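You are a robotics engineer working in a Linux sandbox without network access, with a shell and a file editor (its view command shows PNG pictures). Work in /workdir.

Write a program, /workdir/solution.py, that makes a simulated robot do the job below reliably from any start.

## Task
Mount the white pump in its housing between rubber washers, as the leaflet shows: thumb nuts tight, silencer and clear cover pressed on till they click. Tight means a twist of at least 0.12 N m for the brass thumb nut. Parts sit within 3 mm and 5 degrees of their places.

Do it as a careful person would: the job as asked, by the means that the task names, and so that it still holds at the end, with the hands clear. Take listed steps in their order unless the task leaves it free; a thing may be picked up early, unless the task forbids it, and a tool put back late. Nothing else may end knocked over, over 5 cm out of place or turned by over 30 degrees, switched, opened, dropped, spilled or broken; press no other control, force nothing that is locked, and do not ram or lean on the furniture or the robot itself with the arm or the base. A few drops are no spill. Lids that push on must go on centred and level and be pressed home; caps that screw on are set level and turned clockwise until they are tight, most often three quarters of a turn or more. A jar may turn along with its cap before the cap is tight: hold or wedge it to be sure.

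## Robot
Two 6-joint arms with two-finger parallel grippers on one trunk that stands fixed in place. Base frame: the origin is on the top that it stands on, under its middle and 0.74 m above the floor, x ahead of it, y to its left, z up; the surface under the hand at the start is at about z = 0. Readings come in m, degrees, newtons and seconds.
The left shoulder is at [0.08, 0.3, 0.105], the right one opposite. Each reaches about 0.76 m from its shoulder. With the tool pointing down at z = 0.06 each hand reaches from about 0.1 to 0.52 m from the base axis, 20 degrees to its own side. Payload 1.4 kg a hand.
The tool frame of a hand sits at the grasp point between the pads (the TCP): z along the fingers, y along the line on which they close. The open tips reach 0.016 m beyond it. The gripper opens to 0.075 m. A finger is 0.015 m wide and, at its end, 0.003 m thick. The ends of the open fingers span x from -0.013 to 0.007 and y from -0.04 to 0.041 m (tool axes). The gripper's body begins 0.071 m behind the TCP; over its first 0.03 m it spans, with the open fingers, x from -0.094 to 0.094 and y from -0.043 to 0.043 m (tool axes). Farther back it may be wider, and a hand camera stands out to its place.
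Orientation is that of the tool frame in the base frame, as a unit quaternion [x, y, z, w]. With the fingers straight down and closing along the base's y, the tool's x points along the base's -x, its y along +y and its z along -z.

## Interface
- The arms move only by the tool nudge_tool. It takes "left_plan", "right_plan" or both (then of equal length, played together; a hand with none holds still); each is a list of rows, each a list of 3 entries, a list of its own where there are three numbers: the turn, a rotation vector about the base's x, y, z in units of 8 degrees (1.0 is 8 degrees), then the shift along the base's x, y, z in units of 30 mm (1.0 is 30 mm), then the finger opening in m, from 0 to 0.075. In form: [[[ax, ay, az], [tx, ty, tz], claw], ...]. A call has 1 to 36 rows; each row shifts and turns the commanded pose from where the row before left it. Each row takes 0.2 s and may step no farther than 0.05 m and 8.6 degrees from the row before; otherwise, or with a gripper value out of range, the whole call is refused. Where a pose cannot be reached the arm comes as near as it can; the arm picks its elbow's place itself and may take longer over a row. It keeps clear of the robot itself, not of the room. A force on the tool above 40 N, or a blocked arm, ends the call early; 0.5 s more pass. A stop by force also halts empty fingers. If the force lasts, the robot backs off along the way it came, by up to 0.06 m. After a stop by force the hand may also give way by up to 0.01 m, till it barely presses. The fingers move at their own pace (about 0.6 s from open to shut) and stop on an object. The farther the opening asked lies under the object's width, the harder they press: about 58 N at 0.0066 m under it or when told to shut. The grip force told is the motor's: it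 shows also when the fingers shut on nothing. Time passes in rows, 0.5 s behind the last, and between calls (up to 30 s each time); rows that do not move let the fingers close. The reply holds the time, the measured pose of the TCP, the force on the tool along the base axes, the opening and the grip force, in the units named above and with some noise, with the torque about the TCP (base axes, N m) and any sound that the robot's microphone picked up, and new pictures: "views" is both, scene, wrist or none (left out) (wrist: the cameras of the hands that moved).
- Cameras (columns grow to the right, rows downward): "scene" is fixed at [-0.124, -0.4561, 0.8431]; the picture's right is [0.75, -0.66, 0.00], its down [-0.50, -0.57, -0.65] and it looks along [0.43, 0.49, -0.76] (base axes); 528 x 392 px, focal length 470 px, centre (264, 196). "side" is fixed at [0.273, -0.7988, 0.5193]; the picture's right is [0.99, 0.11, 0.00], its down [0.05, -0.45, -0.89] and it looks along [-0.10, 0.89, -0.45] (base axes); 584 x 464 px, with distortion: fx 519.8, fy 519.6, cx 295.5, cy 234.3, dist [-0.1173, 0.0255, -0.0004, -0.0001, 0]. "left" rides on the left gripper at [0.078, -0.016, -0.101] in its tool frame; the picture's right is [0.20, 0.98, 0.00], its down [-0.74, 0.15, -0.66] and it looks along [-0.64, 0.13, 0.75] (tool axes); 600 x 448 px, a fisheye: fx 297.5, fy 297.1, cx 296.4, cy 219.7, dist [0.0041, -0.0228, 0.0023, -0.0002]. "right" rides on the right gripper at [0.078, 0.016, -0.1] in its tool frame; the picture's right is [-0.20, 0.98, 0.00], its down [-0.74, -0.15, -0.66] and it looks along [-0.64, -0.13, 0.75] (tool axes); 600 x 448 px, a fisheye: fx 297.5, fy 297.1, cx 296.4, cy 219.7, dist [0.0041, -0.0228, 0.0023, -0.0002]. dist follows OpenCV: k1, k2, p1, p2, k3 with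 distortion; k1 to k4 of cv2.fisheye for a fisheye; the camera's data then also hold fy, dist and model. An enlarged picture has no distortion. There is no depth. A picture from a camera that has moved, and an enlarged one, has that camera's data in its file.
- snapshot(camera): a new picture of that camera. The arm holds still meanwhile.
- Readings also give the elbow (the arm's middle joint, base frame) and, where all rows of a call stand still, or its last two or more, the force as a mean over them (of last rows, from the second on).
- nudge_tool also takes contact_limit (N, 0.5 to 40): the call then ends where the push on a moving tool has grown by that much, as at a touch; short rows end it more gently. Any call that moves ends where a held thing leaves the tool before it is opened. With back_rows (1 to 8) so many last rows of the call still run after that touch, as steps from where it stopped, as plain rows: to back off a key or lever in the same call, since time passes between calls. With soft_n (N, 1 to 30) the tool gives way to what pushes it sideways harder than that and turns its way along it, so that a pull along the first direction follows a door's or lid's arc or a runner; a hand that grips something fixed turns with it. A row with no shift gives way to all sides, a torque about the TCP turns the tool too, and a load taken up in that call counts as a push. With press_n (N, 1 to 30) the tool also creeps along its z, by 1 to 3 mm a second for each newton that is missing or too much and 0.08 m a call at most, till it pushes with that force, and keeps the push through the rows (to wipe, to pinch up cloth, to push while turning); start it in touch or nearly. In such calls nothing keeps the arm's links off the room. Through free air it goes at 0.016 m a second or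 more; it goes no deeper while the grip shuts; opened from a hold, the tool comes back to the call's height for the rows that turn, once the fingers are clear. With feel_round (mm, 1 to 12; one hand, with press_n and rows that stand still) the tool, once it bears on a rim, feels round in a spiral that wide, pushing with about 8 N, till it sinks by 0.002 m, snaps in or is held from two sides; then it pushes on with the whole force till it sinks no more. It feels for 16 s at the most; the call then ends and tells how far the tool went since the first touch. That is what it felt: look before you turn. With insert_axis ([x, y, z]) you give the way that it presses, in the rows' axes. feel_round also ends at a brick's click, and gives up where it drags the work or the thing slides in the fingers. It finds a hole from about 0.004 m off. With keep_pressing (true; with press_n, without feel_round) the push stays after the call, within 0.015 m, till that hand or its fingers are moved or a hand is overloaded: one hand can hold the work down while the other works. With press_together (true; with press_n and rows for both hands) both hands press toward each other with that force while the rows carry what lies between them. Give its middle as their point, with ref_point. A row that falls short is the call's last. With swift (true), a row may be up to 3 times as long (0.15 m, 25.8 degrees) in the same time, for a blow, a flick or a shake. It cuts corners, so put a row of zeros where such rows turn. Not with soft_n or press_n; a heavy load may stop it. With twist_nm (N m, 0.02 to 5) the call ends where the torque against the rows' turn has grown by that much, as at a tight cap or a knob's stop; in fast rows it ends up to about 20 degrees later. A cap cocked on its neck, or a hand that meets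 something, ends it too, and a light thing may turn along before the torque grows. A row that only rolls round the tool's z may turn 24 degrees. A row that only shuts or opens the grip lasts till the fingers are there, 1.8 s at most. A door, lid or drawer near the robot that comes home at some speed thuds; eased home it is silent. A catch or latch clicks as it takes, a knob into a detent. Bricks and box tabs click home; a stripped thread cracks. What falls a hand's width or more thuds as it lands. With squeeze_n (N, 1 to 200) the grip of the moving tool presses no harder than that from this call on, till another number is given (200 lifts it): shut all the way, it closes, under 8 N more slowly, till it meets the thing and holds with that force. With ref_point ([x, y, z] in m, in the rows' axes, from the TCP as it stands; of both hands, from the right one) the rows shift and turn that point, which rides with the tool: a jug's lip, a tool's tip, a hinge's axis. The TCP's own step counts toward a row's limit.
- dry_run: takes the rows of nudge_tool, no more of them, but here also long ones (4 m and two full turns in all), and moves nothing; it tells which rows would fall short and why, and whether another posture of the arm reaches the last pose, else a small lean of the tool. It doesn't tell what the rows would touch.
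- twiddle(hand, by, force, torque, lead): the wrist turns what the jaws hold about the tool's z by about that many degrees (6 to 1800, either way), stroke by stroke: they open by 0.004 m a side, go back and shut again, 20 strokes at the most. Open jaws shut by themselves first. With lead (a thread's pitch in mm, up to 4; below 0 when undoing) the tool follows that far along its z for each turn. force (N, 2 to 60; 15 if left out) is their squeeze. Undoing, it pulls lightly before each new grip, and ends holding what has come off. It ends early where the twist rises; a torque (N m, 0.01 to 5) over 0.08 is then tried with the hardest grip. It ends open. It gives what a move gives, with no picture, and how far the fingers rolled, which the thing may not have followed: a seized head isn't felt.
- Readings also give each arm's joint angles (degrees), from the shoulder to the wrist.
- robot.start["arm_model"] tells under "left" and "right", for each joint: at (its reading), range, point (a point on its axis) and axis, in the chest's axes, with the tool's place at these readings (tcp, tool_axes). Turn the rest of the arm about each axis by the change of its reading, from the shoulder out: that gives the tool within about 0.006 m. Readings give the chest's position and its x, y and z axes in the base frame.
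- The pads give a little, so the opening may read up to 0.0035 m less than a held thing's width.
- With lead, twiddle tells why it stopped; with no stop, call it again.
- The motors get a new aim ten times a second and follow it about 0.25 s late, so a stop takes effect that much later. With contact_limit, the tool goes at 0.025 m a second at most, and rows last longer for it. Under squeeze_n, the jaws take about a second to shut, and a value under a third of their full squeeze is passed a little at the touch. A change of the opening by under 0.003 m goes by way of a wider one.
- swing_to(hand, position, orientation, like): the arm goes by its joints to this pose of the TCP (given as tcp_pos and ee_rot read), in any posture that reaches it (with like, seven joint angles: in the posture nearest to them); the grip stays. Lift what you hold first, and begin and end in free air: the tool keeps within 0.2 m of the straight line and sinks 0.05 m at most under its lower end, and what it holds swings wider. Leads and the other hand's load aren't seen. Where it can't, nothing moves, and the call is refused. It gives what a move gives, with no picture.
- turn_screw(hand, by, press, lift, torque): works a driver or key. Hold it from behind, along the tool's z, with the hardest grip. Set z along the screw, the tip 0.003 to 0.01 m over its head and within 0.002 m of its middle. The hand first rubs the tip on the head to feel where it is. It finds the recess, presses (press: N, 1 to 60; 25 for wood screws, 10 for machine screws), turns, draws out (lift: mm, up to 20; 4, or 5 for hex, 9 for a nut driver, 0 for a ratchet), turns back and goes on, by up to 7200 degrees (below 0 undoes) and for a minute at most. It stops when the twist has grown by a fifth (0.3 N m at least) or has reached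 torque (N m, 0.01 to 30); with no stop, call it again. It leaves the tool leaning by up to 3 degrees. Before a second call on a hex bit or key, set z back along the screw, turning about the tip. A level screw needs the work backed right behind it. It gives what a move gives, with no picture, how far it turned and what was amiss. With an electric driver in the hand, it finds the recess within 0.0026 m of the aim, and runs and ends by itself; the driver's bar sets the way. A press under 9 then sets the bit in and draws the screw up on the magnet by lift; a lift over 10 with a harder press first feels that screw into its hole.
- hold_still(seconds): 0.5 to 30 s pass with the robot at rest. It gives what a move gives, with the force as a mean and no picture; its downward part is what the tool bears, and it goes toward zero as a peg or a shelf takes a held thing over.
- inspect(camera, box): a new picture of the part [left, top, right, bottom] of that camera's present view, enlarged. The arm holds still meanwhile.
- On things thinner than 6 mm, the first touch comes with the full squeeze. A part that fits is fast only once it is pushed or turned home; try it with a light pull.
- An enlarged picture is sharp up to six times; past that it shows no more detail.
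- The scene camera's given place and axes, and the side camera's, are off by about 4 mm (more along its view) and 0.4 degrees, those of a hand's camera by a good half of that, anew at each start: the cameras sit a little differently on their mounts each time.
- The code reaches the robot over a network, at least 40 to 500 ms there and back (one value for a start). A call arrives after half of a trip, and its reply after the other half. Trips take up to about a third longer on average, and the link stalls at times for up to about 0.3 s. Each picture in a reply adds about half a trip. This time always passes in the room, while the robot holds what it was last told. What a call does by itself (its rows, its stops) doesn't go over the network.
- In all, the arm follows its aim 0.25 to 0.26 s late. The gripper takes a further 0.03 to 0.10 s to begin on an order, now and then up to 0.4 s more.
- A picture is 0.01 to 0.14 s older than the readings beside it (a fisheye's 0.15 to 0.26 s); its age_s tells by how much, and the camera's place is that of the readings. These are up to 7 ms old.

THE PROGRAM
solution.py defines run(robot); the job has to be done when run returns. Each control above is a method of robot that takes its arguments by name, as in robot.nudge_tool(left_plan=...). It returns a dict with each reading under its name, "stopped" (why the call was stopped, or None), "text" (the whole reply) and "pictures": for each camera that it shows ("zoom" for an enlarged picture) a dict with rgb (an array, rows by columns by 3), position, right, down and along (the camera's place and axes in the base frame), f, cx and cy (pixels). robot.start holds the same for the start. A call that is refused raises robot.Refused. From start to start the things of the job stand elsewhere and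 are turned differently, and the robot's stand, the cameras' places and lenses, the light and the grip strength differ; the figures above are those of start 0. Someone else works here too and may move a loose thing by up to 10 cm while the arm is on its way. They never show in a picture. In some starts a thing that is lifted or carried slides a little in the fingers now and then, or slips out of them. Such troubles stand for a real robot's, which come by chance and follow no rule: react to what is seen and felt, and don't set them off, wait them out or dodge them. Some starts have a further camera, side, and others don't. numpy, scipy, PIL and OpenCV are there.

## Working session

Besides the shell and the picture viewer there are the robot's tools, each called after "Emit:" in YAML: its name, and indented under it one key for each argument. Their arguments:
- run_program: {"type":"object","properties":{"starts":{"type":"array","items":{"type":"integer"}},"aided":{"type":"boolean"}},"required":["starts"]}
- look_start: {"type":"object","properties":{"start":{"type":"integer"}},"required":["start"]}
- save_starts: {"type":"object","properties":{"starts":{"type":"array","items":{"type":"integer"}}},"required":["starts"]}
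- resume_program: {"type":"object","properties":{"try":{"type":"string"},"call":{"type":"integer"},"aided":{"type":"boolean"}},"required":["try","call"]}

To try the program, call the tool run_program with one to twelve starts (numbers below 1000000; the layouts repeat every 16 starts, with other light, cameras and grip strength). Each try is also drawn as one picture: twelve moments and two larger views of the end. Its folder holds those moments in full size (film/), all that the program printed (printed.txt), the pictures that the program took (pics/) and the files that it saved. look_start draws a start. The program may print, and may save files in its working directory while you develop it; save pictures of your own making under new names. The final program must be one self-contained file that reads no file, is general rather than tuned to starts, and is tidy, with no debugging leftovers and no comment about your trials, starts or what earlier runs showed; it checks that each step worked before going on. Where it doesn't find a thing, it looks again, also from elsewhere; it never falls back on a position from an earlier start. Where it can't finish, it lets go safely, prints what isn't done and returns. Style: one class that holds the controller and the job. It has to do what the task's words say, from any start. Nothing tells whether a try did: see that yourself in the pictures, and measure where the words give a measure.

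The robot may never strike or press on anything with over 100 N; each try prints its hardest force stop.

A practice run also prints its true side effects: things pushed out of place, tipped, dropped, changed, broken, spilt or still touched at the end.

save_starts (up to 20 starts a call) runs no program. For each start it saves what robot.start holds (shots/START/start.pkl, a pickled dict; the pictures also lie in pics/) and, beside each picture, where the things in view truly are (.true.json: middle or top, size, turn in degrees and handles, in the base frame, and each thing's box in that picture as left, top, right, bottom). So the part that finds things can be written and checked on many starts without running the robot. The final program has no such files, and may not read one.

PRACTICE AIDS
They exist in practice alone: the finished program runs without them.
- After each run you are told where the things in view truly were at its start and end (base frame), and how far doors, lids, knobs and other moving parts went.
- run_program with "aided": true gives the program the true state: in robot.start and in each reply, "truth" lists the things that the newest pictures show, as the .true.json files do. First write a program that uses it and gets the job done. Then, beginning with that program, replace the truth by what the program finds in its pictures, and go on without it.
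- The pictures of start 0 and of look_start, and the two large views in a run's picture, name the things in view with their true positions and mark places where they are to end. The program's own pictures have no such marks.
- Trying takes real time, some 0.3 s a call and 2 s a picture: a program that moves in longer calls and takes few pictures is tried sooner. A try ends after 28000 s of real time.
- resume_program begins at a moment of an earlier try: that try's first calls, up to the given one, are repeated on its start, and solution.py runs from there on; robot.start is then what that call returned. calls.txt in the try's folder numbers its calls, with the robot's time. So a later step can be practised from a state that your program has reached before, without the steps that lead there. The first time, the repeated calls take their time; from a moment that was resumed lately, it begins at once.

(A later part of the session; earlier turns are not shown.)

View /workdir/tmp/m.png

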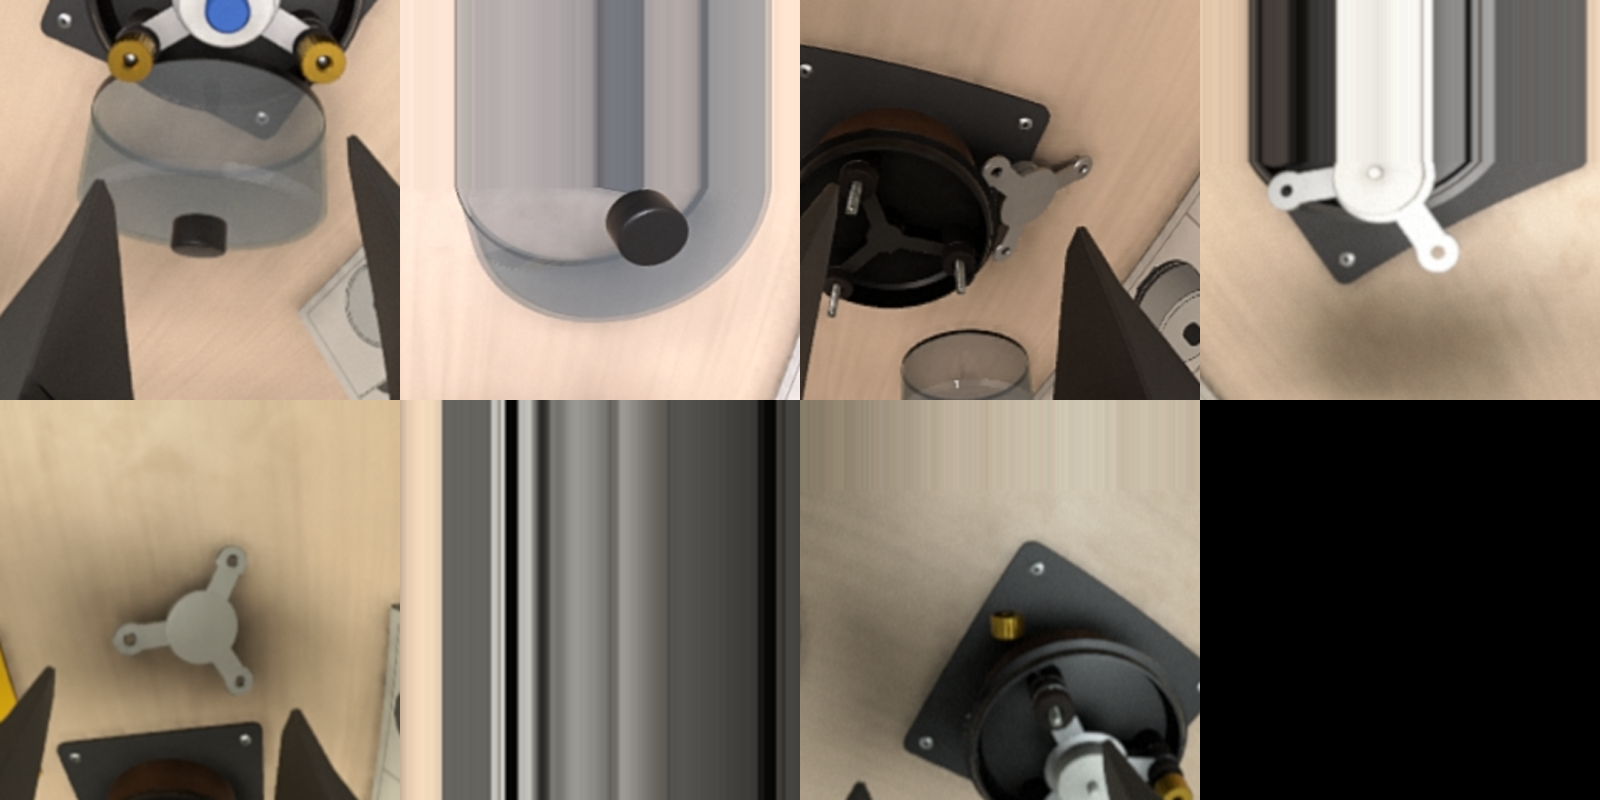

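```bash
cd /workdir && cp -r src src_ctx9a && wc -l src/*.py && cat build.py
```

```text
   95 src/a_geom.py
   61 src/b_models.py
  191 src/b_shapes.py
  151 src/c_vision.py
   62 src/d_find.py
  259 src/e_arm.py
  126 src/f_see.py
   74 src/g_find.py
  170 src/h_pick.py
   22 src/head.py
  241 src/i_job.py
 1452 total
"""build.py [final | devfile]: concatenates src/ into solution.py"""
import sys,glob
ORDER=['head','a_geom','b_models','b_shapes','c_vision','d_find','e_arm','f_see','g_find','h_pick','i_job']
def source():
    return ''.join(open(f).read() for n in ORDER for f in glob.glob(f'/workdir/src/{n}.py'))
if __name__=='__main__':
    s=source()
    if sys.argv[1]!='final':
        s+='\n'+open('/workdir/devkit.py').read()+'\n'+''.join(open(f).read() for f in sys.argv[1:])
    open('/workdir/solution.py','w').write(s)
```

```bash
cd /workdir && cat src/head.py src/a_geom.py src/b_models.py src/b_shapes.py src/c_vision.py
```

```text
"""Mounts the white pump in its housing: washers, pump, washers, thumb nuts, silencer, cover.

The arms' readings are some millimetres and degrees off, so all fine work is steered by the hand cameras: outlines
of the fingers, the housing and the parts are fitted to enlarged pictures, and a Kalman filter learns each arm's errors.
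"""
import re
from functools import partial
from itertools import groupby, product
from types import SimpleNamespace

import cv2
import numpy as np
from numpy.linalg import inv, norm
from scipy.spatial.transform import Rotation

MM = 0.001
DEG = np.pi / 180
UP = np.array([0.0, 0.0, 1.0])
STEEPEST_TILT = 43 * DEG
STILL = np.zeros(6)
EDGE_CONTRAST, GLARE = 0.07, np.log(170)
FROM_AFAR = (14, 12, 10, 8, 6, 4, 3, 2, 1.5, 1, 1)


# ---------------------------------------------------------------- rigid motions
def turn(vector):
    """Rotation matrix of a rotation vector."""
    return cv2.Rodrigues(np.array(vector, float))[0]


def turn_vector(matrix):
    return cv2.Rodrigues(matrix)[0].ravel()


def frame(position=(0, 0, 0), rotation=np.eye(3)):
    pose = np.eye(4)
    pose[:3, :3], pose[:3, 3] = rotation, position
    return pose


def upright(position, yaw=0.0):
    return frame(position, turn(UP * yaw))


def carry(pose, points):
    return np.asarray(points) @ pose[:3, :3].T + pose[:3, 3]


def nudged(pose, step):
    """The pose shifted by step[:3] and turned by step[3:] about its own origin."""
    return frame(pose[:3, 3] + step[:3], turn(step[3:]) @ pose[:3, :3])


def step_between(start, end):
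    return np.r_[end[:3, 3] - start[:3, 3], turn_vector(end[:3, :3] @ start[:3, :3].T)]


def raised(pose, height):
    return frame(UP * height) @ pose


def at_height(pose, height):
    return raised(pose, height - pose[2, 3])


def lean_of(pose):
    """Angle between a pose's z axis and the vertical."""
    return np.arccos(min(1.0, abs(pose[2, 2])))


def spread(shift, angle):
    """Covariance of a pose step from standard deviations (one value or three) in m and radians."""
    return np.diag(np.r_[np.broadcast_to(shift, 3), np.broadcast_to(angle, 3)] ** 2)


def heading(angle):
    return np.stack([np.cos(angle), np.sin(angle), np.zeros_like(angle)], -1)


def bearing(vector):
    return np.arctan2(vector[1], vector[0])


def wrapped(angle, period=2 * np.pi):
    return (angle + period / 2) % period - period / 2


def gap(a, b):
    """Level distance between two poses."""
    return norm(a[:2, 3] - b[:2, 3])


def tool_axes(yaw, tilt):
    """Fingers down with the hand camera looking toward yaw, and the tips swung that way by tilt."""
    return turn(UP * yaw) @ turn([0, -tilt, 0]) @ np.diag([-1.0, 1.0, -1.0])


def righting_tilt(hold):
    """The tool's tilt at which a part stands upright, given its pose in the tool's frame."""
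    return (np.arctan2(-hold[0, 2], -hold[2, 2]) + 50 * DEG) % (2 * np.pi) - 50 * DEG


def can_stand(hold):
    """Whether the hand can tilt far enough to hold a part upright."""
    return abs(righting_tilt(hold)) < STEEPEST_TILT


def forward(arm, joints):
    """The tool's pose by the arm's model, and its Jacobian."""
    rotation, shift = np.eye(3), np.zeros(3)
    axes, points = np.empty((6, 3)), np.empty((6, 3))
    for i, angle in enumerate(joints - arm.rest):
        axes[i], points[i] = rotation @ arm.axes[i], rotation @ arm.points[i] + shift
        rotation = rotation @ turn(arm.axes[i] * angle)
        shift = points[i] - rotation @ arm.points[i]
    pose = frame(shift, rotation) @ arm.rest_pose
    return pose, np.c_[np.cross(axes, pose[:3, 3] - points), axes].T


# ---------------------------------------------------------------- outlines
# An outline maps the eye's place in a thing's own frame to rows of: a point on an edge, the edge's direction,
# the outward direction, the polarity (+1 if it is brighter outside, -1 if darker, 0 if unknown) and a weight.
def edge_rows(points, along, outward, polarity=0, weight=1.0):
    rows = np.empty((len(points), 11))
    rows[:, :3], rows[:, 3:6], rows[:, 6:9], rows[:, 9], rows[:, 10] = points, along, outward, polarity, weight
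    return rows


def segment(start, end, outward, count, polarity=0):
    start, end = np.array(start, float), np.array(end, float)
    return edge_rows(start + np.linspace(0.06, 0.94, count)[:, None] * (end - start), end - start, outward, polarity)


def ring(eye, centre, radius, count, polarity=0, side=0):
    """A level circle; side is +1 for the half nearest to the eye and -1 for the far half."""
    outward = heading((np.arange(count) + 0.5) * 2 * np.pi / count)
    points = centre + radius * outward
    return edge_rows(points, np.cross(UP, outward), outward, polarity, side * ((eye - points) * outward).sum(1) >= 0)


def flanks(eye, foot, radius, height, count, polarity=0):
    """The two straight sides of an upright cylinder."""
    toward = (eye - foot)[:2]
    aside = np.arccos(min(1.0, radius / (norm(toward) + 1e-9)))
    sides = heading(np.arctan2(toward[1], toward[0]) + np.array([-aside, aside]))
    return np.vstack([segment(foot + radius * way, foot + radius * way + UP * height, way, count, polarity)
                      for way in sides])


def lathe(eye, profile, count, polarity=0):
    """Edges of a turned body whose profile of (radius, height) runs up its outside and down its bore."""
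    profile = np.array(profile)
    outward = heading((np.arange(count) + 0.5) * 2 * np.pi / count)
    runs = np.diff(profile, axis=0)
    faces = [rise * outward - widening * UP for widening, rise in runs]
    rows = []
    for i, (radius, height) in enumerate(profile[1:-1]):
        points = radius * outward + UP * height
        below, above = (((eye - points) * face).sum(1) > 0 for face in faces[i:i + 2])
        bore = runs[i:i + 2, 1].min() < 0
        rim = (below != above) & ~bore
        inner = 0.5 * ((eye[2] - height) * (height - profile[:, 1].max() / 2) > 0) if bore else 0.25
        rows.append(edge_rows(points, np.cross(UP, outward), outward, polarity * rim,
                              np.where(rim, 1.0, (below | above) * inner)))
        if abs(runs[i + 1, 0]) < 1e-9 and not bore:
            rows.append(flanks(eye, UP * height, radius, runs[i + 1, 1], count // 8, polarity))
    return np.vstack(rows)


def unhidden(eye, rows, cylinders):
    """Takes the weight off the rows that upright cylinders (x, y, radius, bottom, top) hide from the eye."""
    rays = eye - rows[:, :3]
    for x, y, radius, bottom, top in cylinders:
        low, high = (np.clip((z - rows[:, 2]) / rays[:, 2], 0, 1) for z in (bottom, top))
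        offset = rows[:, :2] - [x, y]
        nearest = np.clip(-(offset * rays[:, :2]).sum(1) / ((rays[:, :2] ** 2).sum(1) + 1e-12), low, high)
        rows[:, 10] *= (high <= low + 1e-4) | (norm(offset + nearest[:, None] * rays[:, :2], axis=1) > radius)
    return rows


# ---------------------------------------------------------------- the things' shapes, each in its own frame
STUDS = 43 * MM * heading(np.radians([0, 120, 240]))
FLANGE_TOP, RIM_TOP, BOSS_TOP, STUD_TOP = 51.5 * MM, 58.4 * MM, 58.8 * MM, 88.9 * MM
PUMP_PLATE, PUMP_TOP, NIPPLE_TOP = 2.4 * MM, 16 * MM, 24 * MM
HOUSING_BULK = [(0, 0, 55 * MM, 0, 40 * MM), (0, 0, 65 * MM, 38 * MM, 50 * MM), (0, 0, 59 * MM, 40 * MM, 57 * MM)]
STUD_BULK = [(x, y, 3.5 * MM, BOSS_TOP, STUD_TOP) for x, y, _ in STUDS]

# Corners of a finger in the tool's frame, with y counted outward from its pad.
FINGER_TIP = 15.6 * MM
FINGER_BACK = MM * np.array([[5.2, 0, 15.2], [5.9, 2.67, 15.65], [6.07, 7.56, -12.55], [6.6, 21.25, -46.6]])
FINGER_PAD = MM * np.array([[5.2, 0, 15.2], [-5.3, 0, 15.1], [-20.1, 0, -1.6], [-37, 0, -36.6]])
FINGER_RIB = MM * np.array([[-5.3, 3, 15.1], [-25, 8, -6], [-42, 14, -24], [-61, 19, -38], [-95, 21, -43]])
FINGER_ROOT = MM * np.array([[8, 0, -71], [8, 30, -71], [8, 27, -55], [-50, 0, -71]])


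def turned_part(profile, polarity=0):
    return partial(lathe, profile=MM * np.array(profile), count=48, polarity=polarity)


def housing_outline(eye, bulk=()):
    """bulk holds the cylinders of the parts that are mounted."""
    plate = []
    for way in heading(np.radians([0, 90, 180, 270])):
        aside = np.cross(UP, way)
        middle = 80 * MM * way + UP * (0 if eye @ way > 80 * MM else 4 * MM)
        plate += [segment(middle - 78 * MM * aside, middle + 78 * MM * aside, way, 30, 1),
                  ring(eye, 66 * MM * (way + aside) + UP * 5.6 * MM, 4.3 * MM, 10, -1)]
    rows = [unhidden(eye, np.vstack(plate), HOUSING_BULK),
            unhidden(eye, ring(eye, UP * FLANGE_TOP, 64 * MM, 80), [(0, 0, 60 * MM, FLANGE_TOP, 58 * MM)]),
            ring(eye, UP * RIM_TOP, 56.6 * MM, 60, 1, -1), ring(eye, UP * RIM_TOP, 58.7 * MM, 60, 0, -1),
            ring(eye, UP * BOSS_TOP, 11 * MM, 16, 0, 1)]
    rows += [ring(eye, stud + UP * BOSS_TOP, 10 * MM, 20, -1) for stud in STUDS]
    rows = [unhidden(eye, np.vstack(rows), STUD_BULK)]
    for stud in STUDS:
        rows += [flanks(eye, stud + UP * BOSS_TOP, 2.5 * MM, 29 * MM, 10),
                 ring(eye, stud + UP * STUD_TOP, 1.8 * MM, 10, 0, -1)]
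    return unhidden(eye, np.vstack(rows), bulk)


def pump_outline(eye):
    rows = [ring(eye, UP * 3.7 * MM, 21.5 * MM, 48, 0, 1)]
    for stud in STUDS:
        way = stud / norm(stud)
        ear = ring(eye, stud + UP * PUMP_PLATE, 9 * MM, 28)
        ear[:, 10] *= ear[:, 6:9] @ way > -0.6
        rows += [ear, ring(eye, stud + UP * PUMP_PLATE, 3 * MM, 14)]
        for aside in (np.cross(UP, way), np.cross(way, UP)):
            edge = 6.9 * MM * aside + UP * PUMP_PLATE
            rows.append(segment(edge + 22 * MM * way, edge + 36 * MM * way, aside, 6))
    rows = unhidden(eye, np.vstack(rows), [(0, 0, 18.5 * MM, 0, PUMP_TOP)])
    return np.vstack([rows, ring(eye, UP * PUMP_TOP, 17.8 * MM, 48), flanks(eye, UP * 4 * MM, 18 * MM, 11 * MM, 4)])


def cover_outline(eye):
    return np.vstack([ring(eye, UP * 57.5 * MM, 13.7 * MM, 32, 1, 1), ring(eye, UP * 71.7 * MM, 13.3 * MM, 32, 1, -1),
                      flanks(eye, UP * 58 * MM, 13.7 * MM, 13 * MM, 6, 1), ring(eye, 0 * UP, 63.5 * MM, 90, 1, 1),
                      flanks(eye, UP * 5 * MM, 63.2 * MM, 45 * MM, 8, 1)])


def on_finger(corners, side, opening):
    return (corners + [0, opening / 2, 0]) * [1, side, 1]


def finger_outline(eye, opening):
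    rows = []
    for side in (-1, 1):
        back, pad = on_finger(FINGER_BACK, side, opening), on_finger(FINGER_PAD, side, opening)
        rows += [segment(a, b, [0, side, 1], count, 1) for a, b, count in zip(back, back[1:], (3, 12, 14))]
        rows += [segment(a, b, [0, -side, 0], count, 1) for a, b, count in zip(pad, pad[1:], (6, 10, 12))]
    return np.vstack(rows)


def gripper_hulls(opening):
    """Convex pieces, in the tool's frame, that make up what the hand camera sees of the gripper."""
    pieces = (np.r_[FINGER_BACK[:3], FINGER_PAD], np.r_[FINGER_BACK[2:], FINGER_PAD[2:], FINGER_ROOT])
    body = MM * np.array([[x, y, z] for x in (-50, -20, 15) for y in (-85, -40, 0, 40, 85) for z in (-69, -115)])
    return [body] + [on_finger(piece, side, opening) for piece in pieces for side in (-1, 1)]


def gripper_points(opening):
    """Points all over the side of the gripper that faces the work: fingers, body, camera and wrist."""
    edges = [np.linspace(a, b, 6) for chain in (FINGER_BACK, FINGER_PAD, FINGER_RIB) for a, b in zip(chain, chain[1:])]
    body = list(product(range(-94, 10, 10), np.linspace(-43, 43, 9), [-71]))
    body += product(np.linspace(66, 92, 4), np.linspace(-28, 28, 7), (-103, -114, -125))
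    wrist = 146 * heading(np.radians(np.arange(90, 271, 15))) - 132 * UP
    return np.vstack([on_finger(np.vstack(edges), side, opening) for side in (-1, 1)] + [MM * np.vstack([body, wrist])])


def part(outline, bulk, width, room, tips, squeeze, tint):
    """bulk: cylinders that enclose it. It is gripped across width with the tips that far above its foot; in mm.

    tint is the range of the warmth of its colour.
    """
    bulk = MM * np.array(bulk, float)
    return SimpleNamespace(outline=outline, bulk=bulk, height=bulk[:, 4].max(), width=width * MM, tips=tips * MM,
                           radius=(norm(bulk[:, :2], axis=1) + bulk[:, 2]).max(), opening=(width + 2 * room) * MM,
                           squeeze=squeeze, tint=tint)


NEUTRAL, RUBBER, BRASS, BLUE = (-0.35, 0.55), (-0.35, 0.8), (0.8, 9), (-9, -0.35)
PARTS = {
    "washer": part(turned_part([(0, 0), (8.9, 0), (9.5, 0.6), (9.5, 8.4), (8.9, 9), (3.9, 9), (2.9, 8.2), (2.9, 0)], 1),
                   [(0, 0, 9.7, 0, 9)], width=19, room=4, tips=2.2, squeeze=20, tint=RUBBER),
    "nut": part(turned_part([(3.7, 6), (3.7, 0), (8.35, 0), (8.85, 0.5), (8.85, 11.5), (8.35, 12), (3.7, 12),
                             (3.7, 6)]),
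                [(0, 0, 9.3, 0, 12)], width=18, room=5, tips=3, squeeze=25, tint=BRASS),
    "silencer": part(turned_part([(3.35, 8), (3.35, 1), (4.5, 0), (8, 0), (8, 14), (6.5, 16), (0, 16)]),
                     [(0, 0, 8.2, 0, 16)], width=16, room=6, tips=5, squeeze=30, tint=BLUE),
    "cover": part(cover_outline, [(0, 0, 64, 0, 57.5), (0, 0, 14, 57.5, 72)],
                  width=27.5, room=8, tips=60, squeeze=45, tint=NEUTRAL),
    "pump": part(pump_outline, [(0, 0, 22, 0, 4), (0, 0, 18.5, 0, 16), (0, 0, 4, 0, 24)]
                 + [(x * k, y * k, 9.5, 0, 2.4) for x, y, _ in STUDS / MM for k in (0.65, 1)],
                 width=36, room=7, tips=6, squeeze=30, tint=NEUTRAL),
}


def seats(kind, places, height, entry):
    """Where parts of a kind belong in the housing's frame, the height at which each meets what guides it, and how
    far it stands proud until it is screwed down."""
    return [SimpleNamespace(kind=kind, pose=frame(place + UP * height), entry=entry, proud=5.2 * MM * (kind == "nut"))
            for place in places]


SNAPPING, LEANING = ("silencer", "cover"), 8 * DEG
PUMP_SEAT, MIDDLE = BOSS_TOP + PARTS["washer"].height, np.zeros((1, 3))
SEATS = (seats("washer", STUDS, BOSS_TOP, STUD_TOP) + seats("pump", MIDDLE, PUMP_SEAT, STUD_TOP)
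         + seats("washer", STUDS, PUMP_SEAT + PUMP_PLATE, STUD_TOP)
         + seats("nut", STUDS, PUMP_SEAT + PUMP_PLATE + PARTS["washer"].height, STUD_TOP)
         + seats("silencer", MIDDLE, 85 * MM, PUMP_SEAT + NIPPLE_TOP) + seats("cover", MIDDLE, FLANGE_TOP, RIM_TOP))


def loose_part(kind, pose, upset=True):
    """A part that is not mounted; if upset, it may lean or have fallen over."""
    return SimpleNamespace(kind=kind, pose=pose, upset=upset)


def middle_of(kind, pose):
    return carry(pose, UP * PARTS[kind].height / 2)


def ground_of(kind, pose):
    """The point under a part's middle that is level with its lowest point."""
    shape, axis = PARTS[kind], pose[:3, 2]
    return middle_of(kind, pose) - UP * (abs(axis[2]) * shape.height + norm(axis[:2]) * shape.width) / 2


def resting(kind, ground, axes):
    """The pose of a part that rests, turned so, on a point of the ground."""
    return frame(ground - ground_of(kind, frame(rotation=axes)), axes)


def possible_poses(thing):
    """The poses that a loose part may have at its place, in groups of like ones, each with how far it may lean from
    them. A nut's ends look alike, so the end that was up stays up; a washer may go either way up."""
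    if thing.kind == "pump":
        return [([thing.pose @ upright(0, yaw) for yaw in np.radians(np.arange(0, 120, 3))], DEG)]
    if thing.kind == "cover" or not thing.upset:
        return [([thing.pose], DEG)]
    axis, ground = thing.pose[:3, 2], ground_of(thing.kind, thing.pose)
    flip = 180 * (thing.kind == "nut" and axis[2] < 0)
    tips = [flip, flip + 25, flip - 25, 90] + [-90, 155, -155, 180] * (thing.kind == "silencer")
    sectors = bearing(axis) + np.radians(np.arange(-80, 81, 20)).reshape(-1, 3)
    return [([resting(thing.kind, ground, turn(UP * yaw) @ turn([0, tip * DEG, 0])) for yaw in yaws],
             10 * DEG if tip % 90 else DEG) for tip in tips for yaws in (sectors if tip % 180 else [[0]])]


def bulk_of(thing):
    """The upright cylinders that enclose a part, in the frame in which its pose is given."""
    shape = PARTS[thing.kind]
    if thing.pose[2, 2] < np.cos(LEANING):
        x, y, z = middle_of(thing.kind, thing.pose)
        return [(x, y, np.hypot(shape.radius, shape.height / 2), z - shape.radius, z + shape.radius)]
    bulk = shape.bulk.copy()
    bulk[:, :2] = bulk[:, :2] @ thing.pose[:2, :2].T + thing.pose[:2, 3]
    bulk[:, 3:] += thing.pose[2, 3]
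    return list(bulk)


def hulls_of(kind, pose):
    circle = heading(np.radians(np.arange(0, 360, 20)))
    return [carry(pose, np.vstack([[x, y, z] + radius * circle for z in heights]))
            for x, y, radius, *heights in PARTS[kind].bulk]


def clearance(points, cylinders):
    """How far the points stay from the nearest of some cylinders that stand on the table."""
    cylinders = np.array(cylinders)
    aside = norm(points[:, None, :2] - cylinders[:, :2], axis=2) - cylinders[:, 2]
    return np.maximum(aside, points[:, 2:] - cylinders[:, 4]).min()


# ---------------------------------------------------------------- pictures
def camera_pose(picture):
    axes = np.c_[picture["right"], picture["down"], picture["along"]]
    return frame(picture["position"], Rotation.from_matrix(axes).as_matrix())


def pixels(picture, points):
    """Where points, given in the camera's frame, fall in a picture."""
    flat = points[..., :2] / np.maximum(points[..., 2:], 1e-4)
    if picture.get("model"):
        radius = norm(flat, axis=-1, keepdims=True) + 1e-9
        k = picture["dist"]
        if picture["model"] == "fisheye":
            angle = np.arctan(radius)
            flat = flat / radius * angle * np.polyval([k[3], k[2], k[1], k[0], 1], angle ** 2)
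        else:
            flat = flat * np.polyval([k[4], k[1], k[0], 1], np.minimum(radius, 1.2) ** 2)
    return flat * [picture["f"], picture.get("fy", picture["f"])] + [picture["cx"] - 0.5, picture["cy"] - 0.5]


def sample(image, spots):
    """The image's values at an array of pixel positions; zero outside it."""
    flat = np.clip(spots, -99, 9999).reshape(-1, 2).astype(np.float32)
    padded = np.pad(flat, ((0, -len(flat) % 1024), (0, 0))).reshape(-1, 1024, 2)
    values = cv2.remap(image, padded, None, cv2.INTER_LINEAR)
    return values.reshape(-1, *image.shape[2:])[:len(flat)].reshape(*spots.shape[:-1], *image.shape[2:])


def free_field(picture, blockers, margin):
    """1 where the picture shows the scene, at least margin pixels from its border and from convex blockers."""
    hidden = np.zeros(picture["rgb"].shape[:2], np.uint8)
    for points in blockers:
        corners = np.clip(pixels(picture, points), -9999, 9999).astype(np.int32)
        cv2.fillConvexPoly(hidden, cv2.convexHull(corners), 1)
    hidden[[0, -1]] = hidden[:, [0, -1]] = 1
    return 1.0 - cv2.dilate(hidden, np.ones((2 * margin + 1,) * 2, np.uint8)).astype(np.float32)


def edge_view(picture, blockers=(), blur=1.0):
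    """The picture with its colour gradients, blanked where convex blockers (camera frame) hide the scene."""
    smooth = cv2.GaussianBlur(picture["rgb"].astype(np.float32), (0, 0), blur)
    free = free_field(picture, blockers, 2)
    gain = (free / np.sqrt(cv2.GaussianBlur(smooth.mean(2), (0, 0), 8) + 10) * blur / 16)[..., None]
    return dict(picture, free=free, gx=cv2.Sobel(smooth, -1, 1, 0) * gain, gy=cv2.Sobel(smooth, -1, 0, 1) * gain)


def drawn(view, outline, pose):
    """The outline samples that a model at this pose (camera frame) shows, with their pixels and outward normals."""
    rows = outline(inv(pose)[:3, 3])
    rows = rows[(rows[:, 10] > 0) & (carry(pose, rows[:, :3])[:, 2] > 0.02)]
    spots, along, outward = (pixels(view, carry(pose, rows[:, :3] + 1e-4 * way))
                             for way in (0, rows[:, 3:6], rows[:, 6:9]))
    normals = (along - spots)[:, ::-1] * [-1, 1]
    normals /= norm(normals, axis=1, keepdims=True) + 1e-12
    normals *= np.sign((normals * (outward - spots)).sum(1, keepdims=True) + 1e-12)
    return rows, spots, normals


def edge_strength(view, spots, normals, polarity):
    """Gradient across the outline at spots (samples x trials), and how surely that is an edge along the outline."""
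    gx, gy = sample(view["gx"], spots), sample(view["gy"], spots)
    nx, ny, polarity = normals[:, :1, None], normals[:, 1:, None], polarity[:, None]
    across, along = gx * nx + gy * ny, gx * ny - gy * nx
    strength = np.sqrt((across ** 2).mean(2)) * (across.sum(2) * polarity >= 0)
    clean = np.maximum(strength - 2 * np.sqrt((along ** 2).mean(2)), 0)
    return strength, clean ** 2 / (clean ** 2 + EDGE_CONTRAST ** 2)


def edge_candidates(view, rows, spots, normals, reach):
    """Offsets along each sample's normal at which the picture has an edge, and their weights."""
    offsets = np.arange(-reach, reach + 1.0)
    strength, sure = edge_strength(view, spots[:, None] + offsets[:, None] * normals[:, None], normals, rows[:, 9])
    before, here, after = strength[:, :-2], strength[:, 1:-1], strength[:, 2:]
    peak = (here > before) & (here >= after)
    finer = np.where(peak, 0.5 * (before - after) / np.minimum(before - 2 * here + after, -1e-9), 0)
    return offsets[1:-1] + finer, peak * sure[:, 1:-1] * (1 + here)


def fit_outline(view, outline, pose_of, prior, step=np.zeros(6), widths=(4, 3, 2, 1.5, 1, 1)):
    """Finds the step for which a model at pose_of(step) (camera frame) lies on the picture's edges.

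    prior is the step's covariance. Returns the step, the picture's information about it, the share of the
    outline in view that met an edge, and the share of the outline that is in view.
    """
    stiffness = inv(prior)
    for width in widths:
        rows, spots, normals = drawn(view, outline, pose_of(step))
        offsets, weights = edge_candidates(view, rows, spots, normals, int(3 * width + 2))
        slopes = np.stack([((pixels(view, carry(pose_of(step + 1e-5 * e), rows[:, :3])) - spots) * normals).sum(1)
                           for e in np.eye(6)], 1) / 1e-5
        change = np.zeros(6)
        for _ in range(4):
            near = weights * np.exp(-0.5 * ((offsets - (slopes @ change)[:, None]) / width) ** 2)
            total = near.sum(1)
            trust = total / (total + 0.2) * rows[:, 10]
            weighted = slopes.T * trust / (2 * width) ** 2
            information = weighted @ slopes
            pull = weighted @ ((near * offsets).sum(1) / (total + 1e-9))
            change = np.linalg.solve(information + stiffness, pull - stiffness @ step)
        step = step + change
    in_view = (sample(view["free"], spots) * rows[:, 10]).sum()
    return SimpleNamespace(step=step, information=information, score=trust.sum() / (in_view + 5),
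                           shown=in_view / (rows[:, 10].sum() + 1e-9))


def scan_outline(view, outline, pose, shifts):
    """How well the outline meets the picture's edges for each shift (camera frame) of a model at pose."""
    rows, _, normals = drawn(view, outline, pose)
    keep = slice(None, None, 1 + len(rows) // 160)
    rows, normals = rows[keep], normals[keep]
    spots = pixels(view, carry(pose, rows[:, :3])[:, None] + shifts)
    return rows[:, 10] @ edge_strength(view, spots, normals, rows[:, 9])[1] / (rows[:, 10].sum() + 1e-9)


def shift_grid(reach, pitch):
    steps = np.arange(-reach, reach + pitch / 2, pitch)
    grid = np.stack(np.meshgrid(steps, steps, [0.0]), -1).reshape(-1, 3)
    return grid[norm(grid, axis=1) <= reach + pitch / 2]


def peaks(places, scores, count, apart):
    """The indices of the best places that lie some way apart."""
    found, left = [], np.arange(len(places))
    while len(left) and len(found) < count:
        found.append(left[scores[left].argmax()])
        left = left[norm(places[left] - places[found[-1]], axis=1) >= apart]
    return found


def search_outline(view, outline, camera, poses, reach):
    """The three poses, each one of the given ones shifted level, in which an outline meets the edges best."""
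    pitch = max(0.6 * MM, 5 * (inv(camera) @ poses[0])[2, 3] / view["f"])
    shifts = shift_grid(reach, pitch)
    scores = np.array([scan_outline(view, outline, inv(camera) @ pose, shifts @ camera[:3, :3]) for pose in poses])
    return [frame(shifts[i]) @ poses[scores[:, i].argmax()] for i in peaks(shifts, scores.max(0), 3, 4 * pitch)]


def best_fit(view, outline, camera, starts, prior, widths):
    """Fits an outline from each of some poses; returns the best pose and its score."""
    results = []
    for start in starts:
        fit = fit_outline(view, outline, lambda step: inv(camera) @ nudged(start, step), prior, widths=widths)
        results.append((nudged(start, fit.step), fit.score * min(1, fit.shown / 0.3)))
    return max(results, key=lambda result: result[1])


def log_colours(picture, points):
    """The logarithms of the colours at some points in the camera's frame."""
    return np.log(sample(picture["rgb"], pixels(picture, points)) + 6.0)
```

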